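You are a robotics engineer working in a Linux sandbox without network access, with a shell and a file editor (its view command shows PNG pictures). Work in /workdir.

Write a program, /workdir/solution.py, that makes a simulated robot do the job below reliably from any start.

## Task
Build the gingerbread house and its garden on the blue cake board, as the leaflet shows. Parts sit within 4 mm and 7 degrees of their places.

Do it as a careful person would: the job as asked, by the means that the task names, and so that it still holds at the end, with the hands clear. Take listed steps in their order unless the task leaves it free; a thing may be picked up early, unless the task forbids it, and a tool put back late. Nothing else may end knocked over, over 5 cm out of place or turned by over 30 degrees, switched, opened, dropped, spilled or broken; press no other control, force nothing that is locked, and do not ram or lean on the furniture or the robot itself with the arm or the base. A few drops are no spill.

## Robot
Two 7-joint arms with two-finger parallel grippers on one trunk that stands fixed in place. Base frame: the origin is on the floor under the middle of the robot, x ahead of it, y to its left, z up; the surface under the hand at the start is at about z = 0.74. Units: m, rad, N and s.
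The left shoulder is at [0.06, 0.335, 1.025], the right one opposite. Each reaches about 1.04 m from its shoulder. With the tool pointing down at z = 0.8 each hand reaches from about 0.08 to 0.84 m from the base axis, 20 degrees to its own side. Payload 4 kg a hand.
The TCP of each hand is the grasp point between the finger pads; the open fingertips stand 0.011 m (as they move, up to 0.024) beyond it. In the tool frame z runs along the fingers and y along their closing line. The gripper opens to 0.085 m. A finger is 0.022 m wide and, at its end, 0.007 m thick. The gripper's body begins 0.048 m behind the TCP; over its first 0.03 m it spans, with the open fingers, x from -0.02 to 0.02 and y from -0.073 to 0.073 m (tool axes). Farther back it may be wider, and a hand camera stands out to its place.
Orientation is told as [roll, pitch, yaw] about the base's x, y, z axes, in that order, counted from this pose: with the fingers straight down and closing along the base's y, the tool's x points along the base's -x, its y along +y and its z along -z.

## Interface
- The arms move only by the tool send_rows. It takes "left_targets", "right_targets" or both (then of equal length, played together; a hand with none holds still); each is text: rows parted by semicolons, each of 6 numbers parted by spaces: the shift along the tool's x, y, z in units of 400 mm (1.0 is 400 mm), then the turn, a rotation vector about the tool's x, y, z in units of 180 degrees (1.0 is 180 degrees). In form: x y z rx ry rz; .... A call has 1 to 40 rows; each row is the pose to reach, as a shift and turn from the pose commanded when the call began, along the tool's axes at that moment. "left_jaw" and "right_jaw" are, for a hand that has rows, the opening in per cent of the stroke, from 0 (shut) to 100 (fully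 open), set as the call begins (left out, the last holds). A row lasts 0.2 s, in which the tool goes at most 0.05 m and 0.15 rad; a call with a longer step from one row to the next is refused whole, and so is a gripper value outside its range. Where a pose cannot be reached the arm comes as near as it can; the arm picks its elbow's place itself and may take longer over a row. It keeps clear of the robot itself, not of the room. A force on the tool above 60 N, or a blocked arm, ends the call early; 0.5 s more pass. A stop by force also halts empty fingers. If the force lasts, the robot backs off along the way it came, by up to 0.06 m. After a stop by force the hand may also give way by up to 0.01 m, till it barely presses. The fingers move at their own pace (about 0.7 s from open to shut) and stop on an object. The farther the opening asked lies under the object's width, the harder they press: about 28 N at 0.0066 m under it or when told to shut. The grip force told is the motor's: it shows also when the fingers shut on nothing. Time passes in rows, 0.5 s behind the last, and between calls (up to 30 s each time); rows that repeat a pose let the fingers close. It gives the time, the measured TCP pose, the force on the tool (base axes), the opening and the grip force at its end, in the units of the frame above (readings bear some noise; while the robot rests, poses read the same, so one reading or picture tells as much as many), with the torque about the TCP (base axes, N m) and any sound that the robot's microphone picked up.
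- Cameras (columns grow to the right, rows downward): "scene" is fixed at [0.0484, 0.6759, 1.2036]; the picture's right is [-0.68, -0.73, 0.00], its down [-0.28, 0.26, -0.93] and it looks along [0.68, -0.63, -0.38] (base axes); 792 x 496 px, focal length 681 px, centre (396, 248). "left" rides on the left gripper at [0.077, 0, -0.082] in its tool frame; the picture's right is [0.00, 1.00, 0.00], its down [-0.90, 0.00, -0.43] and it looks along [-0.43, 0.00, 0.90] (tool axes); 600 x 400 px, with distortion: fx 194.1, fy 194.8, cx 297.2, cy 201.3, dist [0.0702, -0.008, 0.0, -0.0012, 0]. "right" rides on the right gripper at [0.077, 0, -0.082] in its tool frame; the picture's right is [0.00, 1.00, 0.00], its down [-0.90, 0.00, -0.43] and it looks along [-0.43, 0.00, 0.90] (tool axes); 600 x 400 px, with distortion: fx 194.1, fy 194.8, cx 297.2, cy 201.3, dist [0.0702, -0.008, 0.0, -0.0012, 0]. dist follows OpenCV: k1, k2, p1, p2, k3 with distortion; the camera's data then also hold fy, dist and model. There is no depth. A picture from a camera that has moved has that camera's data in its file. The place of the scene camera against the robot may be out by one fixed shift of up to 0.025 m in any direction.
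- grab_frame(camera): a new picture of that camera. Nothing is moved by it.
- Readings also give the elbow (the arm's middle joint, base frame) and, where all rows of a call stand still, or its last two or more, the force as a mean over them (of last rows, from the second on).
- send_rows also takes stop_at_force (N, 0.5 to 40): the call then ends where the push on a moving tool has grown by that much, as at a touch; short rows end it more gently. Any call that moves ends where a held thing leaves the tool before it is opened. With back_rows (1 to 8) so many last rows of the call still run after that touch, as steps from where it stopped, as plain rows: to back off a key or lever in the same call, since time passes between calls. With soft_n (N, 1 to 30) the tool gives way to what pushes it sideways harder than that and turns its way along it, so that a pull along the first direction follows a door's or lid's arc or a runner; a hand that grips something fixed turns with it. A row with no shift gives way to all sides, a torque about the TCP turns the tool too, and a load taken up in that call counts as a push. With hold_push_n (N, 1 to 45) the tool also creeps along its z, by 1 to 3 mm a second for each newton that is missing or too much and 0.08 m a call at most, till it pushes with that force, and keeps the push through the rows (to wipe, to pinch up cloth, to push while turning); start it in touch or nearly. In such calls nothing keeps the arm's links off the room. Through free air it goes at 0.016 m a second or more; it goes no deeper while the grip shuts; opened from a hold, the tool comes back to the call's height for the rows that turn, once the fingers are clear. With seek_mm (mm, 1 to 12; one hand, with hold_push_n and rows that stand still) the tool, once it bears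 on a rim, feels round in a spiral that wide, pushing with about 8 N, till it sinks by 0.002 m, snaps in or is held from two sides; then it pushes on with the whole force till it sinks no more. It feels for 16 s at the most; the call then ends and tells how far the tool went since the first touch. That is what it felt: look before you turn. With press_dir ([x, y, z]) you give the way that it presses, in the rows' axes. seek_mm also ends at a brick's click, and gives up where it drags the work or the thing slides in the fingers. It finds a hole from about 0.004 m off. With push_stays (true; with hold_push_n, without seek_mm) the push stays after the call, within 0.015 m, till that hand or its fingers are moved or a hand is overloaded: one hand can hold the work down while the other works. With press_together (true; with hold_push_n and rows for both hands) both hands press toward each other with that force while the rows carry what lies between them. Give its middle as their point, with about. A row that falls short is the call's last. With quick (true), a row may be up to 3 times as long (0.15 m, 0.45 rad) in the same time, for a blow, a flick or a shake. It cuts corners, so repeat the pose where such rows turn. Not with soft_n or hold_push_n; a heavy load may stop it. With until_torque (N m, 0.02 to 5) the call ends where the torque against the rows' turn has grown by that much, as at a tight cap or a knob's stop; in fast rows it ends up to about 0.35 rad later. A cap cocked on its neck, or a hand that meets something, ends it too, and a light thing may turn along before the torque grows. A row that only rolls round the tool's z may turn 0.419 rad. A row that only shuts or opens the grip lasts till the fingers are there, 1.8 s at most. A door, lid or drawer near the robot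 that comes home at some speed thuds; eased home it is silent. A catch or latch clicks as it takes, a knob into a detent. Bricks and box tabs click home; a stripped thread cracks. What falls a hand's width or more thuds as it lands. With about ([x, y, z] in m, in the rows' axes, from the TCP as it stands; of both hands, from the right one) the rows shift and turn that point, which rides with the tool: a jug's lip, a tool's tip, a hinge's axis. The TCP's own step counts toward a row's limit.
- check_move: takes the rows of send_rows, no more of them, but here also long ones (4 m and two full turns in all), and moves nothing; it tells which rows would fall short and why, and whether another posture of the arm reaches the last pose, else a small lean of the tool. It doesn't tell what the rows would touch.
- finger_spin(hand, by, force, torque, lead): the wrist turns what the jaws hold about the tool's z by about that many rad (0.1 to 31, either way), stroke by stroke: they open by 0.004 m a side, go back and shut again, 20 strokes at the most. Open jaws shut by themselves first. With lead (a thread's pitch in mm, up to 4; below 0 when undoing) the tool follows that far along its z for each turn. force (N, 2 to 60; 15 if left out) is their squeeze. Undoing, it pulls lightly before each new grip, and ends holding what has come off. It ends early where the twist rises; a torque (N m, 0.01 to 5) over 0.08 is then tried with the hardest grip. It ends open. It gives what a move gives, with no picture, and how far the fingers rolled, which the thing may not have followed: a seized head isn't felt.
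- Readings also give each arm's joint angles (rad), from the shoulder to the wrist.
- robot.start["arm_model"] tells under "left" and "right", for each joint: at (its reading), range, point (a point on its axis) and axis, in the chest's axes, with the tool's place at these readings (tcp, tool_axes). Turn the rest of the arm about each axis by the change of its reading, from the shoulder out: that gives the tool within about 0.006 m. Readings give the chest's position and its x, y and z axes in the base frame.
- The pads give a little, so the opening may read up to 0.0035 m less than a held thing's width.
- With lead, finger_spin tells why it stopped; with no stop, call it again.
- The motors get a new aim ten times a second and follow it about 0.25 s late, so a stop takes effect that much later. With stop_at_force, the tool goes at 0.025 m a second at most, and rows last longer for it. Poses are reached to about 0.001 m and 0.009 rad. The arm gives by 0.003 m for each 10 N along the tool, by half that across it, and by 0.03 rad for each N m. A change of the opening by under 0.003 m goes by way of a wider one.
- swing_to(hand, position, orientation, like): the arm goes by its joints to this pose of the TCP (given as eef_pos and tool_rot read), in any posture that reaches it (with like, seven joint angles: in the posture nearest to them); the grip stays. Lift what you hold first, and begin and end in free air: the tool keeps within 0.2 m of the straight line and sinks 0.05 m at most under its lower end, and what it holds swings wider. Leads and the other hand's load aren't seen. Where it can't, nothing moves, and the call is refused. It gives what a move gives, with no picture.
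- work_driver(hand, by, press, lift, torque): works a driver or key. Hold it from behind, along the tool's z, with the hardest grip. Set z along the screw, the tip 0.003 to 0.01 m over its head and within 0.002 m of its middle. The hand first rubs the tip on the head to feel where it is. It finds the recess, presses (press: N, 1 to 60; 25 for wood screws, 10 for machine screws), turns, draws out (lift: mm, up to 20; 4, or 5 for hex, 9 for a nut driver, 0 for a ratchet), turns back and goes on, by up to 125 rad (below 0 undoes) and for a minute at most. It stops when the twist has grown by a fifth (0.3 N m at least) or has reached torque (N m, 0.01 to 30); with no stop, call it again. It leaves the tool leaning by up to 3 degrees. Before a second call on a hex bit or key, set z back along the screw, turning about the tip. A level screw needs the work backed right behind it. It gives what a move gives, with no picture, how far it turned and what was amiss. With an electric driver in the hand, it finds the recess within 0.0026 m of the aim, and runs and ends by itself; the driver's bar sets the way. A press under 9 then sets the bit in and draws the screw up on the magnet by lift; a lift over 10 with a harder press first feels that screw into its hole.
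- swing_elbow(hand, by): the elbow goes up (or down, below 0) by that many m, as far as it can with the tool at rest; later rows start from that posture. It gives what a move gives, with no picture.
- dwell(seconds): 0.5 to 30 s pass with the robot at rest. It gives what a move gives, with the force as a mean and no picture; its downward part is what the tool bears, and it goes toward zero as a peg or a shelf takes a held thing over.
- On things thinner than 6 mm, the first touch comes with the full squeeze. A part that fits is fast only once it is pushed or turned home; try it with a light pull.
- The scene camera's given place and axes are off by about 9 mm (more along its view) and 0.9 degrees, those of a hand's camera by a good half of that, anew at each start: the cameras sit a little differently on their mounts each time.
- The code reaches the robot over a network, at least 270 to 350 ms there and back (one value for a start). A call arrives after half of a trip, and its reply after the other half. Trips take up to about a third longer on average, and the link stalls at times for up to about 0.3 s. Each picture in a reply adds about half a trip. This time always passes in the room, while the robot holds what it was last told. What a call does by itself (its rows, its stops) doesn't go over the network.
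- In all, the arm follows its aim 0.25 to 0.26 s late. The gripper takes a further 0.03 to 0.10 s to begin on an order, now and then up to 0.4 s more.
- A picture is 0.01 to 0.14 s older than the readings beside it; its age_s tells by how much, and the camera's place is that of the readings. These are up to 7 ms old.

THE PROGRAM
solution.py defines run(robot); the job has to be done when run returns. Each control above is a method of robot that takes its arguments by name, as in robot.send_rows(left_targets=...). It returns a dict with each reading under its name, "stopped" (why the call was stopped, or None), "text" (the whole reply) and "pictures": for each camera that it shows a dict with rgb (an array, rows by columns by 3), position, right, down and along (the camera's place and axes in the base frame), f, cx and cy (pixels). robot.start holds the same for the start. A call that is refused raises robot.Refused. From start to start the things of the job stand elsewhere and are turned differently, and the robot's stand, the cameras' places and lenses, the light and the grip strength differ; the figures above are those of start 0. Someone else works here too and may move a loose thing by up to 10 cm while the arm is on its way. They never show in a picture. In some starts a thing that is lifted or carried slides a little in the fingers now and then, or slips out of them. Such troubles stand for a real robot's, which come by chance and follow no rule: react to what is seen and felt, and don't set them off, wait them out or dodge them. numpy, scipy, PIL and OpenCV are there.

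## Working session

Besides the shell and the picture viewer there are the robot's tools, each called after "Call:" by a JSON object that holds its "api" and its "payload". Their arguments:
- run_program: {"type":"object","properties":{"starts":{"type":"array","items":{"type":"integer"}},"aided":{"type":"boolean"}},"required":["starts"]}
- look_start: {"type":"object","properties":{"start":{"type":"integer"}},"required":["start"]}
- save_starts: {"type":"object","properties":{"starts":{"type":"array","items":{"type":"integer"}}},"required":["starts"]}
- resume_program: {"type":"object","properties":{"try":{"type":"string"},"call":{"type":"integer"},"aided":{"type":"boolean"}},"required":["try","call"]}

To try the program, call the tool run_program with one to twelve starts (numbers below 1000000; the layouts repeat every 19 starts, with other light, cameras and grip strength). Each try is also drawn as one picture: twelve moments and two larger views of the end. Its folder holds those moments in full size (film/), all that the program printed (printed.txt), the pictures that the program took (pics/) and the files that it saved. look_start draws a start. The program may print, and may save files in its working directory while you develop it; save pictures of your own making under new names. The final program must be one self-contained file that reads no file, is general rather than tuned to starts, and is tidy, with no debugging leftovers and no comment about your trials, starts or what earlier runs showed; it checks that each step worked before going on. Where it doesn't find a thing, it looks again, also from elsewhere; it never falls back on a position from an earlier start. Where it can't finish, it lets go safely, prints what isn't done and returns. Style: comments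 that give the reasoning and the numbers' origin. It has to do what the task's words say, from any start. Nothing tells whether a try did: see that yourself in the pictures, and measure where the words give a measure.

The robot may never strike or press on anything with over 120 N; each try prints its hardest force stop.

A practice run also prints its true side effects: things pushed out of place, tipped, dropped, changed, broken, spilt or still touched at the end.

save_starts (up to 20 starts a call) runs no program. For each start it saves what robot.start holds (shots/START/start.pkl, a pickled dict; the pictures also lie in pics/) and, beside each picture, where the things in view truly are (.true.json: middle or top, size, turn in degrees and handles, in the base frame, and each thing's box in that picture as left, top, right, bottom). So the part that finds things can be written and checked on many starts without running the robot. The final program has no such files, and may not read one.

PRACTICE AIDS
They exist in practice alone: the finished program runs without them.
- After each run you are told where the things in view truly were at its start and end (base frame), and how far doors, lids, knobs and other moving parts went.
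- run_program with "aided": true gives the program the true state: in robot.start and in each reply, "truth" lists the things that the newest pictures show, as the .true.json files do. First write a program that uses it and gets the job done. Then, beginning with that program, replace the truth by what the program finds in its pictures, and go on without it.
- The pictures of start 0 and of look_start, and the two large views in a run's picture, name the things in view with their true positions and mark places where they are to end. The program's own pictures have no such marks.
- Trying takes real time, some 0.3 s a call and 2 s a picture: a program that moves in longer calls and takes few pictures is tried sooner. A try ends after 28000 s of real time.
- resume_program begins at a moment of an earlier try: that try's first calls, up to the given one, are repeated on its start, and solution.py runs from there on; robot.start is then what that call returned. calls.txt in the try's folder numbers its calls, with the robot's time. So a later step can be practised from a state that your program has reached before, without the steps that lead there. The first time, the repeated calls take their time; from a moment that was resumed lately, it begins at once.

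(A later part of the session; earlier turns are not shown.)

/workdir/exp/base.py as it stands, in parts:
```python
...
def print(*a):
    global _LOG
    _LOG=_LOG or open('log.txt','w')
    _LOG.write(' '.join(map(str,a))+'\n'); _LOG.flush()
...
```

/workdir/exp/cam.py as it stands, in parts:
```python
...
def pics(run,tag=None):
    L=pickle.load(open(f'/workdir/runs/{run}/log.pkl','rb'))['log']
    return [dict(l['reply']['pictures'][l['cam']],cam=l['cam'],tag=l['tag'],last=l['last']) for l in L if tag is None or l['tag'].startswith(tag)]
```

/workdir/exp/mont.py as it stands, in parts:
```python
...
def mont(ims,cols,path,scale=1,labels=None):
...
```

Call:
{"api": "run_program", "payload": {"starts": [1,2,3,6,7,13,16,17], "aided": true}}

```text
start 1: the program ran to its end; ended at 115 s after 61 calls; force stops 0; side effects: none; picture: runs/007_start1/film.png
truly, at the start (base frame, m): blue cake board middle [0.595, 0.117, 0.752], turned 79.0 degrees; gingerbread door gable middle [0.596, 0.387, 0.797], turned -91.0 degrees; gingerbread window gable middle [0.661, 0.386, 0.797], turned -91.0 degrees; gingerbread wall middle [0.466, 0.389, 0.776], turned -91.0 degrees; forked tree half middle [0.467, 0.524, 0.78], turned -91.0 degrees; pointed tree half middle [0.597, 0.522, 0.795], turned -91.0 degrees; gingerbread fence middle [0.508, -0.179, 0.766], turned -81.0 degrees; gingerbread roof panel middle [0.637, -0.161, 0.77], turned -81.0 degrees; lollipop middle [0.56, -0.315, 0.756], turned 45.0 degrees; gingerbread wall middle [0.531, 0.388, 0.776], turned -91.0 degrees; forked tree half middle [0.532, 0.523, 0.78], turned -91.0 degrees; pointed tree half middle [0.662, 0.521, 0.795], turned -91.0 degrees; gingerbread fence middle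 [0.527, -0.302, 0.766], turned -81.0 degrees; gingerbread roof panel middle [0.732, -0.253, 0.763], turned 106.0 degrees; lollipop middle [0.588, -0.259, 0.76], turned -119.0 degrees; gingerbread gate middle [0.435, -0.164, 0.77], turned -81.0 degrees
truly, at the end (base frame, m): blue cake board middle [0.595, 0.117, 0.752], turned 79.0 degrees; gingerbread door gable middle [0.596, 0.387, 0.797], turned -91.0 degrees; gingerbread window gable middle [0.661, 0.386, 0.797], turned -91.0 degrees; gingerbread wall middle [0.466, 0.389, 0.776], turned -91.0 degrees; forked tree half middle [0.467, 0.524, 0.78], turned -91.0 degrees; pointed tree half middle [0.597, 0.522, 0.795], turned -91.0 degrees; gingerbread fence middle [0.508, -0.179, 0.766], turned -81.0 degrees; gingerbread roof panel middle [0.637, -0.161, 0.77], turned -81.0 degrees; lollipop middle [0.56, -0.315, 0.756], turned 45.0 degrees; gingerbread wall middle [0.531, 0.388, 0.776], turned -91.0 degrees; forked tree half middle [0.532, 0.523, 0.78], turned -91.0 degrees; pointed tree half middle [0.662, 0.521, 0.795], turned -91.0 degrees; gingerbread fence middle [0.527, -0.302, 0.766], turned -81.0 degrees; gingerbread roof panel middle [0.732, -0.253, 0.763], turned 106.0 degrees; lollipop middle [0.588, -0.259, 0.76], turned -119.0 degrees; gingerbread gate middle [0.435, -0.164, 0.77], turned -81.0 degrees

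start 2: the program ran to its end; ended at 108 s after 55 calls; force stops 0; side effects: none; picture: runs/007_start2/film.png
truly, at the start (base frame, m): blue cake board middle [0.71, 0.074, 0.752], turned -179.0 degrees; gingerbread door gable middle [0.707, 0.35, 0.797], turned -77.0 degrees; gingerbread window gable middle [0.77, 0.364, 0.797], turned -77.0 degrees; gingerbread wall middle [0.58, 0.321, 0.776], turned -77.0 degrees; forked tree half middle [0.55, 0.453, 0.78], turned -77.0 degrees; pointed tree half middle [0.677, 0.482, 0.795], turned -77.0 degrees; gingerbread fence middle [0.606, -0.183, 0.766], turned -83.0 degrees; gingerbread roof panel middle [0.714, -0.152, 0.77], turned -124.0 degrees; lollipop middle [0.908, -0.161, 0.748], turned -164.0 degrees; gingerbread wall middle [0.643, 0.336, 0.776], turned -77.0 degrees; forked tree half middle [0.614, 0.467, 0.78], turned -77.0 degrees; pointed tree half middle [0.741, 0.496, 0.795], turned -77.0 degrees; gingerbread fence middle [0.621, -0.306, 0.766], turned -83.0 degrees; gingerbread roof panel middle [0.789, -0.295, 0.77], turned 139.0 degrees; lollipop middle [0.568, -0.175, 0.756], turned -158.0 degrees; gingerbread gate middle [0.533, -0.166, 0.77], turned -83.0 degrees
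truly, at the end (base frame, m): blue cake board middle [0.71, 0.074, 0.752], turned -179.0 degrees; gingerbread door gable middle [0.707, 0.35, 0.797], turned -77.0 degrees; gingerbread window gable middle [0.77, 0.364, 0.797], turned -77.0 degrees; gingerbread wall middle [0.58, 0.321, 0.776], turned -77.0 degrees; forked tree half middle [0.55, 0.453, 0.78], turned -77.0 degrees; gingerbread fence middle [0.606, -0.183, 0.766], turned -83.0 degrees; gingerbread roof panel middle [0.714, -0.152, 0.77], turned -124.0 degrees; lollipop middle [0.908, -0.161, 0.748], turned -164.0 degrees; gingerbread wall middle [0.643, 0.336, 0.776], turned -77.0 degrees; forked tree half middle [0.614, 0.467, 0.78], turned -77.0 degrees; gingerbread fence middle [0.621, -0.306, 0.766], turned -83.0 degrees; gingerbread roof panel middle [0.789, -0.295, 0.77], turned 139.0 degrees; lollipop middle [0.568, -0.175, 0.756], turned -158.0 degrees; gingerbread gate middle [0.533, -0.166, 0.77], turned -83.0 degrees; gingerbread chimney middle [0.521, -0.005, 0.763], turned -80.0 degrees; cooling rack middle [0.663, -0.238, 0.751], turned -83.0 degrees

start 3: the program ran to its end; ended at 111 s after 61 calls; force stops 0; side effects: none; picture: runs/007_start3/film.png
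truly, at the start (base frame, m): blue cake board middle [0.521, 0.02, 0.752], turned 175.0 degrees; gingerbread door gable middle [0.587, 0.317, 0.797], turned -73.0 degrees; gingerbread window gable middle [0.649, 0.336, 0.797], turned -73.0 degrees; gingerbread wall middle [0.463, 0.28, 0.776], turned -73.0 degrees; forked tree half middle [0.423, 0.409, 0.78], turned -73.0 degrees; pointed tree half middle [0.548, 0.447, 0.795], turned -73.0 degrees; gingerbread fence middle [0.473, -0.271, 0.766], turned -82.0 degrees; gingerbread roof panel middle [0.613, -0.163, 0.763], turned -103.0 degrees; lollipop middle [0.372, -0.319, 0.752], turned -86.0 degrees; gingerbread wall middle [0.525, 0.299, 0.776], turned -73.0 degrees; forked tree half middle [0.486, 0.428, 0.78], turned -73.0 degrees; pointed tree half middle [0.61, 0.465, 0.795], turned -73.0 degrees; gingerbread fence middle [0.489, -0.393, 0.766], turned -82.0 degrees; gingerbread roof panel middle [0.64, -0.469, 0.764], turned -164.0 degrees; lollipop middle [0.518, -0.351, 0.756], turned 15.0 degrees; gingerbread gate middle [0.4, -0.254, 0.77], turned -82.0 degrees
truly, at the end (base frame, m): blue cake board middle [0.521, 0.02, 0.752], turned 175.0 degrees; gingerbread door gable middle [0.587, 0.317, 0.797], turned -73.0 degrees; gingerbread window gable middle [0.649, 0.336, 0.797], turned -73.0 degrees; gingerbread wall middle [0.463, 0.28, 0.776], turned -73.0 degrees; forked tree half middle [0.423, 0.409, 0.78], turned -73.0 degrees; pointed tree half middle [0.548, 0.447, 0.795], turned -73.0 degrees; gingerbread fence middle [0.473, -0.271, 0.766], turned -82.0 degrees; gingerbread roof panel middle [0.613, -0.163, 0.763], turned -103.0 degrees; lollipop middle [0.372, -0.319, 0.752], turned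 -86.0 degrees; gingerbread wall middle [0.525, 0.299, 0.776], turned -73.0 degrees; forked tree half middle [0.486, 0.428, 0.78], turned -73.0 degrees; pointed tree half middle [0.61, 0.465, 0.795], turned -73.0 degrees; gingerbread fence middle [0.489, -0.393, 0.766], turned -82.0 degrees; gingerbread roof panel middle [0.64, -0.469, 0.764], turned -164.0 degrees; lollipop middle [0.518, -0.351, 0.756], turned 15.0 degrees; gingerbread gate middle [0.4, -0.254, 0.77], turned -82.0 degrees

start 6: the program ran to its end; ended at 117 s after 61 calls; force stops 0; side effects: none; picture: runs/007_start6/film.png
truly, at the start (base frame, m): blue cake board middle [0.565, 0.101, 0.752], turned -4.0 degrees; gingerbread door gable middle [0.586, 0.304, 0.797], turned -91.0 degrees; gingerbread window gable middle [0.651, 0.304, 0.797], turned -91.0 degrees; gingerbread wall middle [0.456, 0.306, 0.776], turned -91.0 degrees; forked tree half middle [0.457, 0.441, 0.78], turned -91.0 degrees; pointed tree half middle [0.587, 0.439, 0.795], turned -91.0 degrees; gingerbread fence middle [0.517, -0.158, 0.766], turned -88.0 degrees; gingerbread roof panel middle [0.662, -0.272, 0.77], turned 88.0 degrees; lollipop middle [0.471, -0.041, 0.748], turned -16.0 degrees; gingerbread wall middle [0.521, 0.305, 0.776], turned -91.0 degrees; forked tree half middle [0.522, 0.44, 0.78], turned -91.0 degrees; pointed tree half middle [0.652, 0.439, 0.795], turned -91.0 degrees; gingerbread fence middle [0.522, -0.281, 0.766], turned -88.0 degrees; gingerbread roof panel middle [0.51, -0.423, 0.752], turned 101.0 degrees; lollipop middle [0.663, -0.083, 0.752], turned -167.0 degrees; gingerbread gate middle [0.446, -0.134, 0.77], turned -88.0 degrees
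truly, at the end (base frame, m): blue cake board middle [0.565, 0.101, 0.752], turned -4.0 degrees; gingerbread door gable middle [0.586, 0.304, 0.797], turned -91.0 degrees; gingerbread window gable middle [0.651, 0.304, 0.797], turned -91.0 degrees; gingerbread wall middle [0.456, 0.306, 0.776], turned -91.0 degrees; forked tree half middle [0.457, 0.441, 0.78], turned -91.0 degrees; pointed tree half middle [0.587, 0.439, 0.795], turned -91.0 degrees; gingerbread fence middle [0.517, -0.158, 0.766], turned -88.0 degrees; gingerbread roof panel middle [0.662, -0.272, 0.77], turned 88.0 degrees; lollipop middle [0.471, -0.041, 0.748], turned -16.0 degrees; gingerbread wall middle [0.521, 0.305, 0.776], turned -91.0 degrees; forked tree half middle [0.522, 0.44, 0.78], turned -91.0 degrees; pointed tree half middle [0.652, 0.439, 0.795], turned -91.0 degrees; gingerbread fence middle [0.522, -0.281, 0.766], turned -88.0 degrees; gingerbread roof panel middle [0.51, -0.423, 0.752], turned 101.0 degrees; lollipop middle [0.663, -0.083, 0.752], turned -167.0 degrees; gingerbread gate middle [0.446, -0.134, 0.77], turned -88.0 degrees

start 7: the program ran to its end; ended at 117 s after 61 calls; force stops 0; side effects: none; picture: runs/007_start7/film.png
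truly, at the start (base frame, m): blue cake board middle [0.542, 0.042, 0.752], turned -166.0 degrees; gingerbread door gable middle [0.563, 0.308, 0.797], turned -86.0 degrees; gingerbread window gable middle [0.628, 0.312, 0.797], turned -86.0 degrees; gingerbread wall middle [0.433, 0.299, 0.776], turned -86.0 degrees; forked tree half middle [0.424, 0.434, 0.78], turned -86.0 degrees; pointed tree half middle [0.554, 0.442, 0.795], turned -86.0 degrees; gingerbread fence middle [0.497, -0.274, 0.766], turned -101.0 degrees; gingerbread roof panel middle [0.651, -0.268, 0.77], turned 22.0 degrees; lollipop middle [0.774, -0.337, 0.748], turned 133.0 degrees; gingerbread wall middle [0.498, 0.303, 0.776], turned -86.0 degrees; forked tree half middle [0.489, 0.438, 0.78], turned -86.0 degrees; pointed tree half middle [0.619, 0.447, 0.795], turned -86.0 degrees; gingerbread fence middle [0.473, -0.396, 0.766], turned -101.0 degrees; gingerbread roof panel middle [0.548, -0.481, 0.768], turned 173.0 degrees; lollipop middle [0.354, -0.404, 0.753], turned 17.0 degrees; gingerbread gate middle [0.433, -0.235, 0.77], turned -101.0 degrees
truly, at the end (base frame, m): blue cake board middle [0.542, 0.042, 0.752], turned -166.0 degrees; gingerbread door gable middle [0.563, 0.308, 0.797], turned -86.0 degrees; gingerbread window gable middle [0.628, 0.312, 0.797], turned -86.0 degrees; gingerbread wall middle [0.433, 0.299, 0.776], turned -86.0 degrees; forked tree half middle [0.424, 0.434, 0.78], turned -86.0 degrees; pointed tree half middle [0.554, 0.442, 0.795], turned -86.0 degrees; gingerbread fence middle [0.497, -0.274, 0.766], turned -101.0 degrees; gingerbread roof panel middle [0.651, -0.268, 0.77], turned 22.0 degrees; lollipop middle [0.774, -0.337, 0.748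], turned 133.0 degrees; gingerbread wall middle [0.498, 0.303, 0.776], turned -86.0 degrees; forked tree half middle [0.489, 0.438, 0.78], turned -86.0 degrees; pointed tree half middle [0.619, 0.447, 0.795], turned -86.0 degrees; gingerbread fence middle [0.473, -0.396, 0.766], turned -101.0 degrees; gingerbread roof panel middle [0.548, -0.481, 0.768], turned 173.0 degrees; lollipop middle [0.354, -0.404, 0.753], turned 17.0 degrees; gingerbread gate middle [0.433, -0.235, 0.77], turned -101.0 degrees

start 13: the program ran to its end; ended at 114 s after 61 calls; force stops 0; side effects: none; picture: runs/007_start13/film.png
truly, at the start (base frame, m): blue cake board middle [0.572, 0.089, 0.752], turned -1.0 degrees; gingerbread door gable middle [0.583, 0.325, 0.797], turned -92.0 degrees; gingerbread window gable middle [0.648, 0.322, 0.797], turned -92.0 degrees; gingerbread wall middle [0.453, 0.33, 0.776], turned -92.0 degrees; forked tree half middle [0.459, 0.465, 0.78], turned -92.0 degrees; pointed tree half middle [0.589, 0.459, 0.795], turned -92.0 degrees; gingerbread fence middle [0.548, -0.127, 0.766], turned -88.0 degrees; gingerbread roof panel middle [0.678, -0.125, 0.77], turned -88.0 degrees; lollipop middle [0.469, -0.342, 0.748], turned -37.0 degrees; gingerbread wall middle [0.518, 0.327, 0.776], turned -92.0 degrees; forked tree half middle [0.524, 0.462, 0.78], turned -92.0 degrees; pointed tree half middle [0.654, 0.457, 0.795], turned -92.0 degrees; gingerbread fence middle [0.552, -0.251, 0.766], turned -88.0 degrees; gingerbread roof panel middle [0.726, -0.263, 0.769], turned 82.0 degrees; lollipop middle [0.412, -0.332, 0.748], turned -170.0 degrees; gingerbread gate middle [0.478, -0.103, 0.77], turned -88.0 degrees
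truly, at the end (base frame, m): blue cake board middle [0.572, 0.089, 0.752], turned -1.0 degrees; gingerbread door gable middle [0.583, 0.325, 0.797], turned -92.0 degrees; gingerbread window gable middle [0.648, 0.322, 0.797], turned -92.0 degrees; gingerbread wall middle [0.453, 0.33, 0.776], turned -92.0 degrees; forked tree half middle [0.459, 0.465, 0.78], turned -92.0 degrees; pointed tree half middle [0.589, 0.459, 0.795], turned -92.0 degrees; gingerbread fence middle [0.548, -0.127, 0.766], turned -88.0 degrees; gingerbread roof panel middle [0.678, -0.125, 0.77], turned -88.0 degrees; lollipop middle [0.469, -0.342, 0.748], turned -37.0 degrees; gingerbread wall middle [0.518, 0.327, 0.776], turned -92.0 degrees; forked tree half middle [0.524, 0.462, 0.78], turned -92.0 degrees; pointed tree half middle [0.654, 0.457, 0.795], turned -92.0 degrees; gingerbread fence middle [0.552, -0.251, 0.766], turned -88.0 degrees; gingerbread roof panel middle [0.726, -0.263, 0.769], turned 82.0 degrees; lollipop middle [0.412, -0.332, 0.748], turned -170.0 degrees; gingerbread gate middle [0.478, -0.103, 0.77], turned -88.0 degrees

start 16: the program ran to its end; ended at 99 s after 55 calls; force stops 0; side effects: none; picture: runs/007_start16/film.png
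truly, at the start (base frame, m): blue cake board middle [0.648, 0.161, 0.752], turned -89.0 degrees; gingerbread door gable middle [0.673, 0.443, 0.797], turned -84.0 degrees; gingerbread window gable middle [0.737, 0.45, 0.797], turned -84.0 degrees; gingerbread wall middle [0.544, 0.429, 0.776], turned -84.0 degrees; forked tree half middle [0.529, 0.563, 0.78], turned -84.0 degrees; pointed tree half middle [0.658, 0.577, 0.795], turned -84.0 degrees; gingerbread fence middle [0.582, -0.082, 0.766], turned -97.0 degrees; gingerbread roof panel middle [0.711, -0.099, 0.77], turned -97.0 degrees; lollipop middle [0.878, -0.17, 0.748], turned -14.0 degrees; gingerbread wall middle [0.608, 0.436, 0.776], turned -84.0 degrees; forked tree half middle [0.594, 0.57, 0.78], turned -84.0 degrees; pointed tree half middle [0.723, 0.584, 0.795], turned -84.0 degrees; gingerbread fence middle [0.568, -0.206, 0.766], turned -97.0 degrees; gingerbread roof panel middle [0.654, -0.311, 0.763], turned 177.0 degrees; lollipop middle [0.494, -0.196, 0.756], turned -60.0 degrees; gingerbread gate middle [0.515, -0.049, 0.77], turned -97.0 degrees
truly, at the end (base frame, m): blue cake board middle [0.648, 0.161, 0.752], turned -89.0 degrees; gingerbread door gable middle [0.673, 0.443, 0.797], turned -84.0 degrees; gingerbread window gable middle [0.737, 0.45, 0.797], turned -84.0 degrees; gingerbread wall middle [0.544, 0.429, 0.776], turned -84.0 degrees; forked tree half middle [0.529, 0.563, 0.78], turned -84.0 degrees; pointed tree half middle [0.658, 0.577, 0.795], turned -84.0 degrees; gingerbread fence middle [0.582, -0.082, 0.766], turned -97.0 degrees; gingerbread roof panel middle [0.711, -0.099, 0.77], turned -97.0 degrees; lollipop middle [0.878, -0.17, 0.748], turned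 -14.0 degrees; gingerbread wall middle [0.608, 0.436, 0.776], turned -84.0 degrees; forked tree half middle [0.594, 0.57, 0.78], turned -84.0 degrees; pointed tree half middle [0.723, 0.584, 0.795], turned -84.0 degrees; gingerbread fence middle [0.568, -0.206, 0.766], turned -97.0 degrees; gingerbread roof panel middle [0.654, -0.311, 0.763], turned 177.0 degrees; lollipop middle [0.494, -0.196, 0.756], turned -60.0 degrees; gingerbread gate middle [0.515, -0.049, 0.77], turned -97.0 degrees

start 17: the program ran to its end; ended at 112 s after 61 calls; force stops 0; side effects: none; picture: runs/007_start17/film.png
truly, at the start (base frame, m): blue cake board middle [0.73, 0.102, 0.752], turned 89.0 degrees; gingerbread door gable middle [0.716, 0.365, 0.797], turned -104.0 degrees; gingerbread window gable middle [0.78, 0.349, 0.797], turned -104.0 degrees; gingerbread wall middle [0.59, 0.396, 0.776], turned -104.0 degrees; forked tree half middle [0.622, 0.527, 0.78], turned -104.0 degrees; pointed tree half middle [0.748, 0.496, 0.795], turned -104.0 degrees; gingerbread fence middle [0.617, -0.176, 0.766], turned -91.0 degrees; gingerbread roof panel middle [0.747, -0.181, 0.77], turned -91.0 degrees; lollipop middle [0.528, -0.371, 0.751], turned -29.0 degrees; gingerbread wall middle [0.653, 0.38, 0.776], turned -104.0 degrees; forked tree half middle [0.685, 0.511, 0.78], turned -104.0 degrees; pointed tree half middle [0.812, 0.481, 0.795], turned -104.0 degrees; gingerbread fence middle [0.614, -0.3, 0.766], turned -91.0 degrees; gingerbread roof panel middle [0.825, -0.324, 0.763], turned -155.0 degrees; lollipop middle [0.596, -0.411, 0.748], turned -9.0 degrees; gingerbread gate middle [0.547, -0.149, 0.77], turned -91.0 degrees
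truly, at the end (base frame, m): blue cake board middle [0.73, 0.102, 0.752], turned 89.0 degrees; gingerbread door gable middle [0.716, 0.365, 0.797], turned -104.0 degrees; gingerbread window gable middle [0.78, 0.349, 0.797], turned -104.0 degrees; gingerbread wall middle [0.59, 0.396, 0.776], turned -104.0 degrees; forked tree half middle [0.622, 0.527, 0.78], turned -104.0 degrees; pointed tree half middle [0.748, 0.496, 0.795], turned -104.0 degrees; gingerbread fence middle [0.617, -0.176, 0.766], turned -91.0 degrees; gingerbread roof panel middle [0.747, -0.181, 0.77], turned -91.0 degrees; lollipop middle [0.528, -0.371, 0.751], turned -29.0 degrees; gingerbread wall middle [0.653, 0.38, 0.776], turned -104.0 degrees; forked tree half middle [0.685, 0.511, 0.78], turned -104.0 degrees; pointed tree half middle [0.812, 0.481, 0.795], turned -104.0 degrees; gingerbread fence middle [0.614, -0.3, 0.766], turned -91.0 degrees; gingerbread roof panel middle [0.825, -0.324, 0.763], turned -155.0 degrees; lollipop middle [0.596, -0.411, 0.748], turned -9.0 degrees; gingerbread gate middle [0.547, -0.149, 0.77], turned -91.0 degrees
```

```bash
cd /workdir && head -1 runs/007_start1/log.txt | cut -c1-1200; for s in 1 2 3 6 7 13 16 17; do grep -h -E "chimney'|rack'" runs/007_start$s/log.txt | grep "^{" | python3 -c "
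import sys
print($s,[(lambda t:(t['name'][-7:],t['centre'],t['size'],t['yaw'],t['tilt']))(eval(l)) for l in sys.stdin])"; done
python3 -c "
import sys; sys.path.insert(0,'exp')
from cam import *; from mont import mont
P=[p for p in pics('007_start1','survey') if p['cam']=='right']+[p for p in pics('007_start1','survey') if p['cam']=='left'][:5]
mont([p['rgb'][:290] for p in P],3,'tmp/a.png',1)
"
```

```text
{'stopped': None, 'text': 'left hand would fall short: row 2, 3, 4 (row 2: joint 4, 7 at its end (1 is at the shoulder); short by 0.522 m and 0.0 rad; another posture of the arm reaches the last pose)', 'left hand would fall short': 'row 2, 3, 4 (row 2: joint 4, 7 at its end (1 is at the shoulder); short by 0.522 m and 0.0 rad; another posture of the arm reaches the last pose)', 'pictures': {}}
1 []
2 []
3 []
6 []
7 []
13 []
16 []
17 []
```

View /workdir/tmp/a.png

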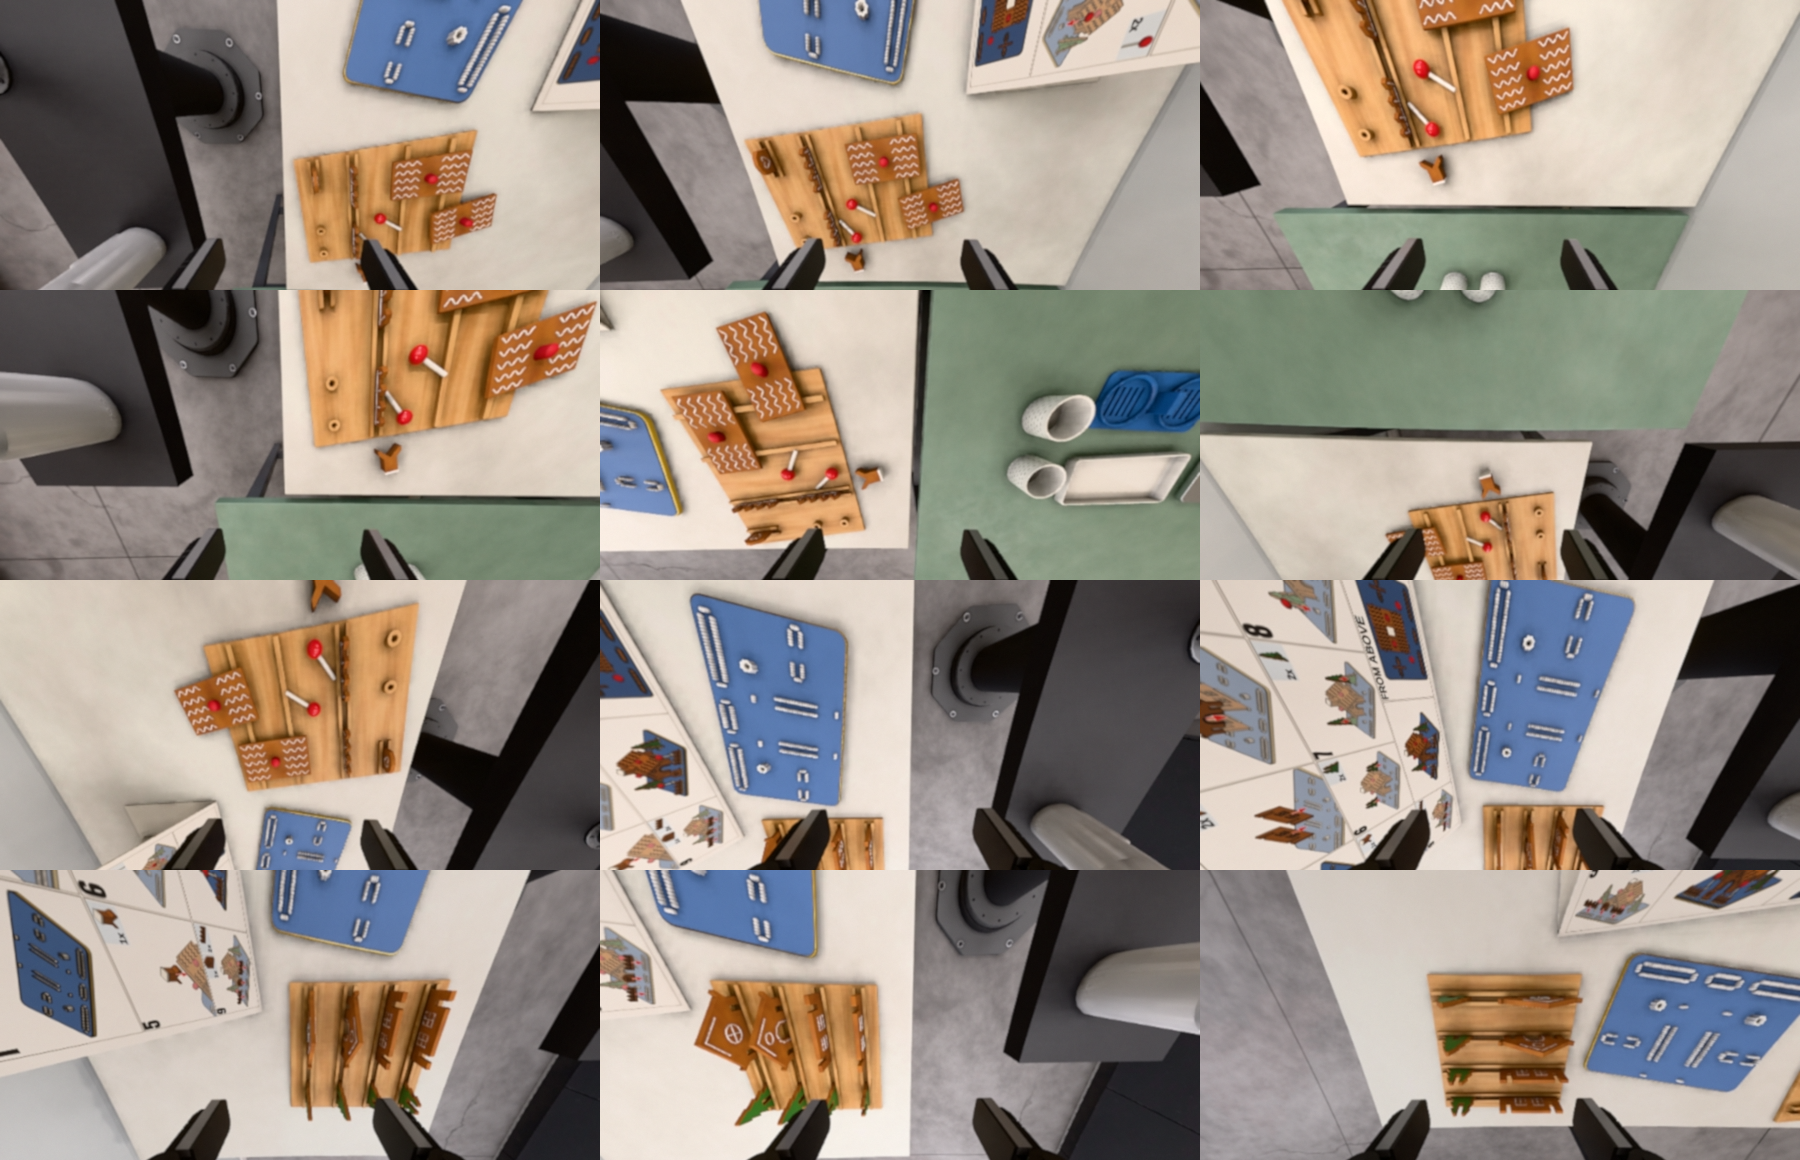

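```bash
cd /workdir && python3 -c "
import sys; sys.path.insert(0,'exp')
from cam import *; from mont import mont
ims=[];lab=[]
for s in (1,3,6,7,13,17):
  for i,p in enumerate(pics('007_start%d'%s,'close')):
    if i%3!=1: ims.append(p['rgb'][40:240,190:410]); lab.append('%d/%d'%(s,i))
mont(ims,8,'tmp/a.png',1.1,lab)
P=pics('006_start4')
mont([P[12]['rgb'][60:300,180:420],P[13]['rgb'][100:340,180:420],P[14]['rgb'][60:300,180:420]]+[p['rgb'][20:260,180:420] for p in P[22:25]],3,'tmp/b.png',2.2)
"
```

```text
(no output)
```

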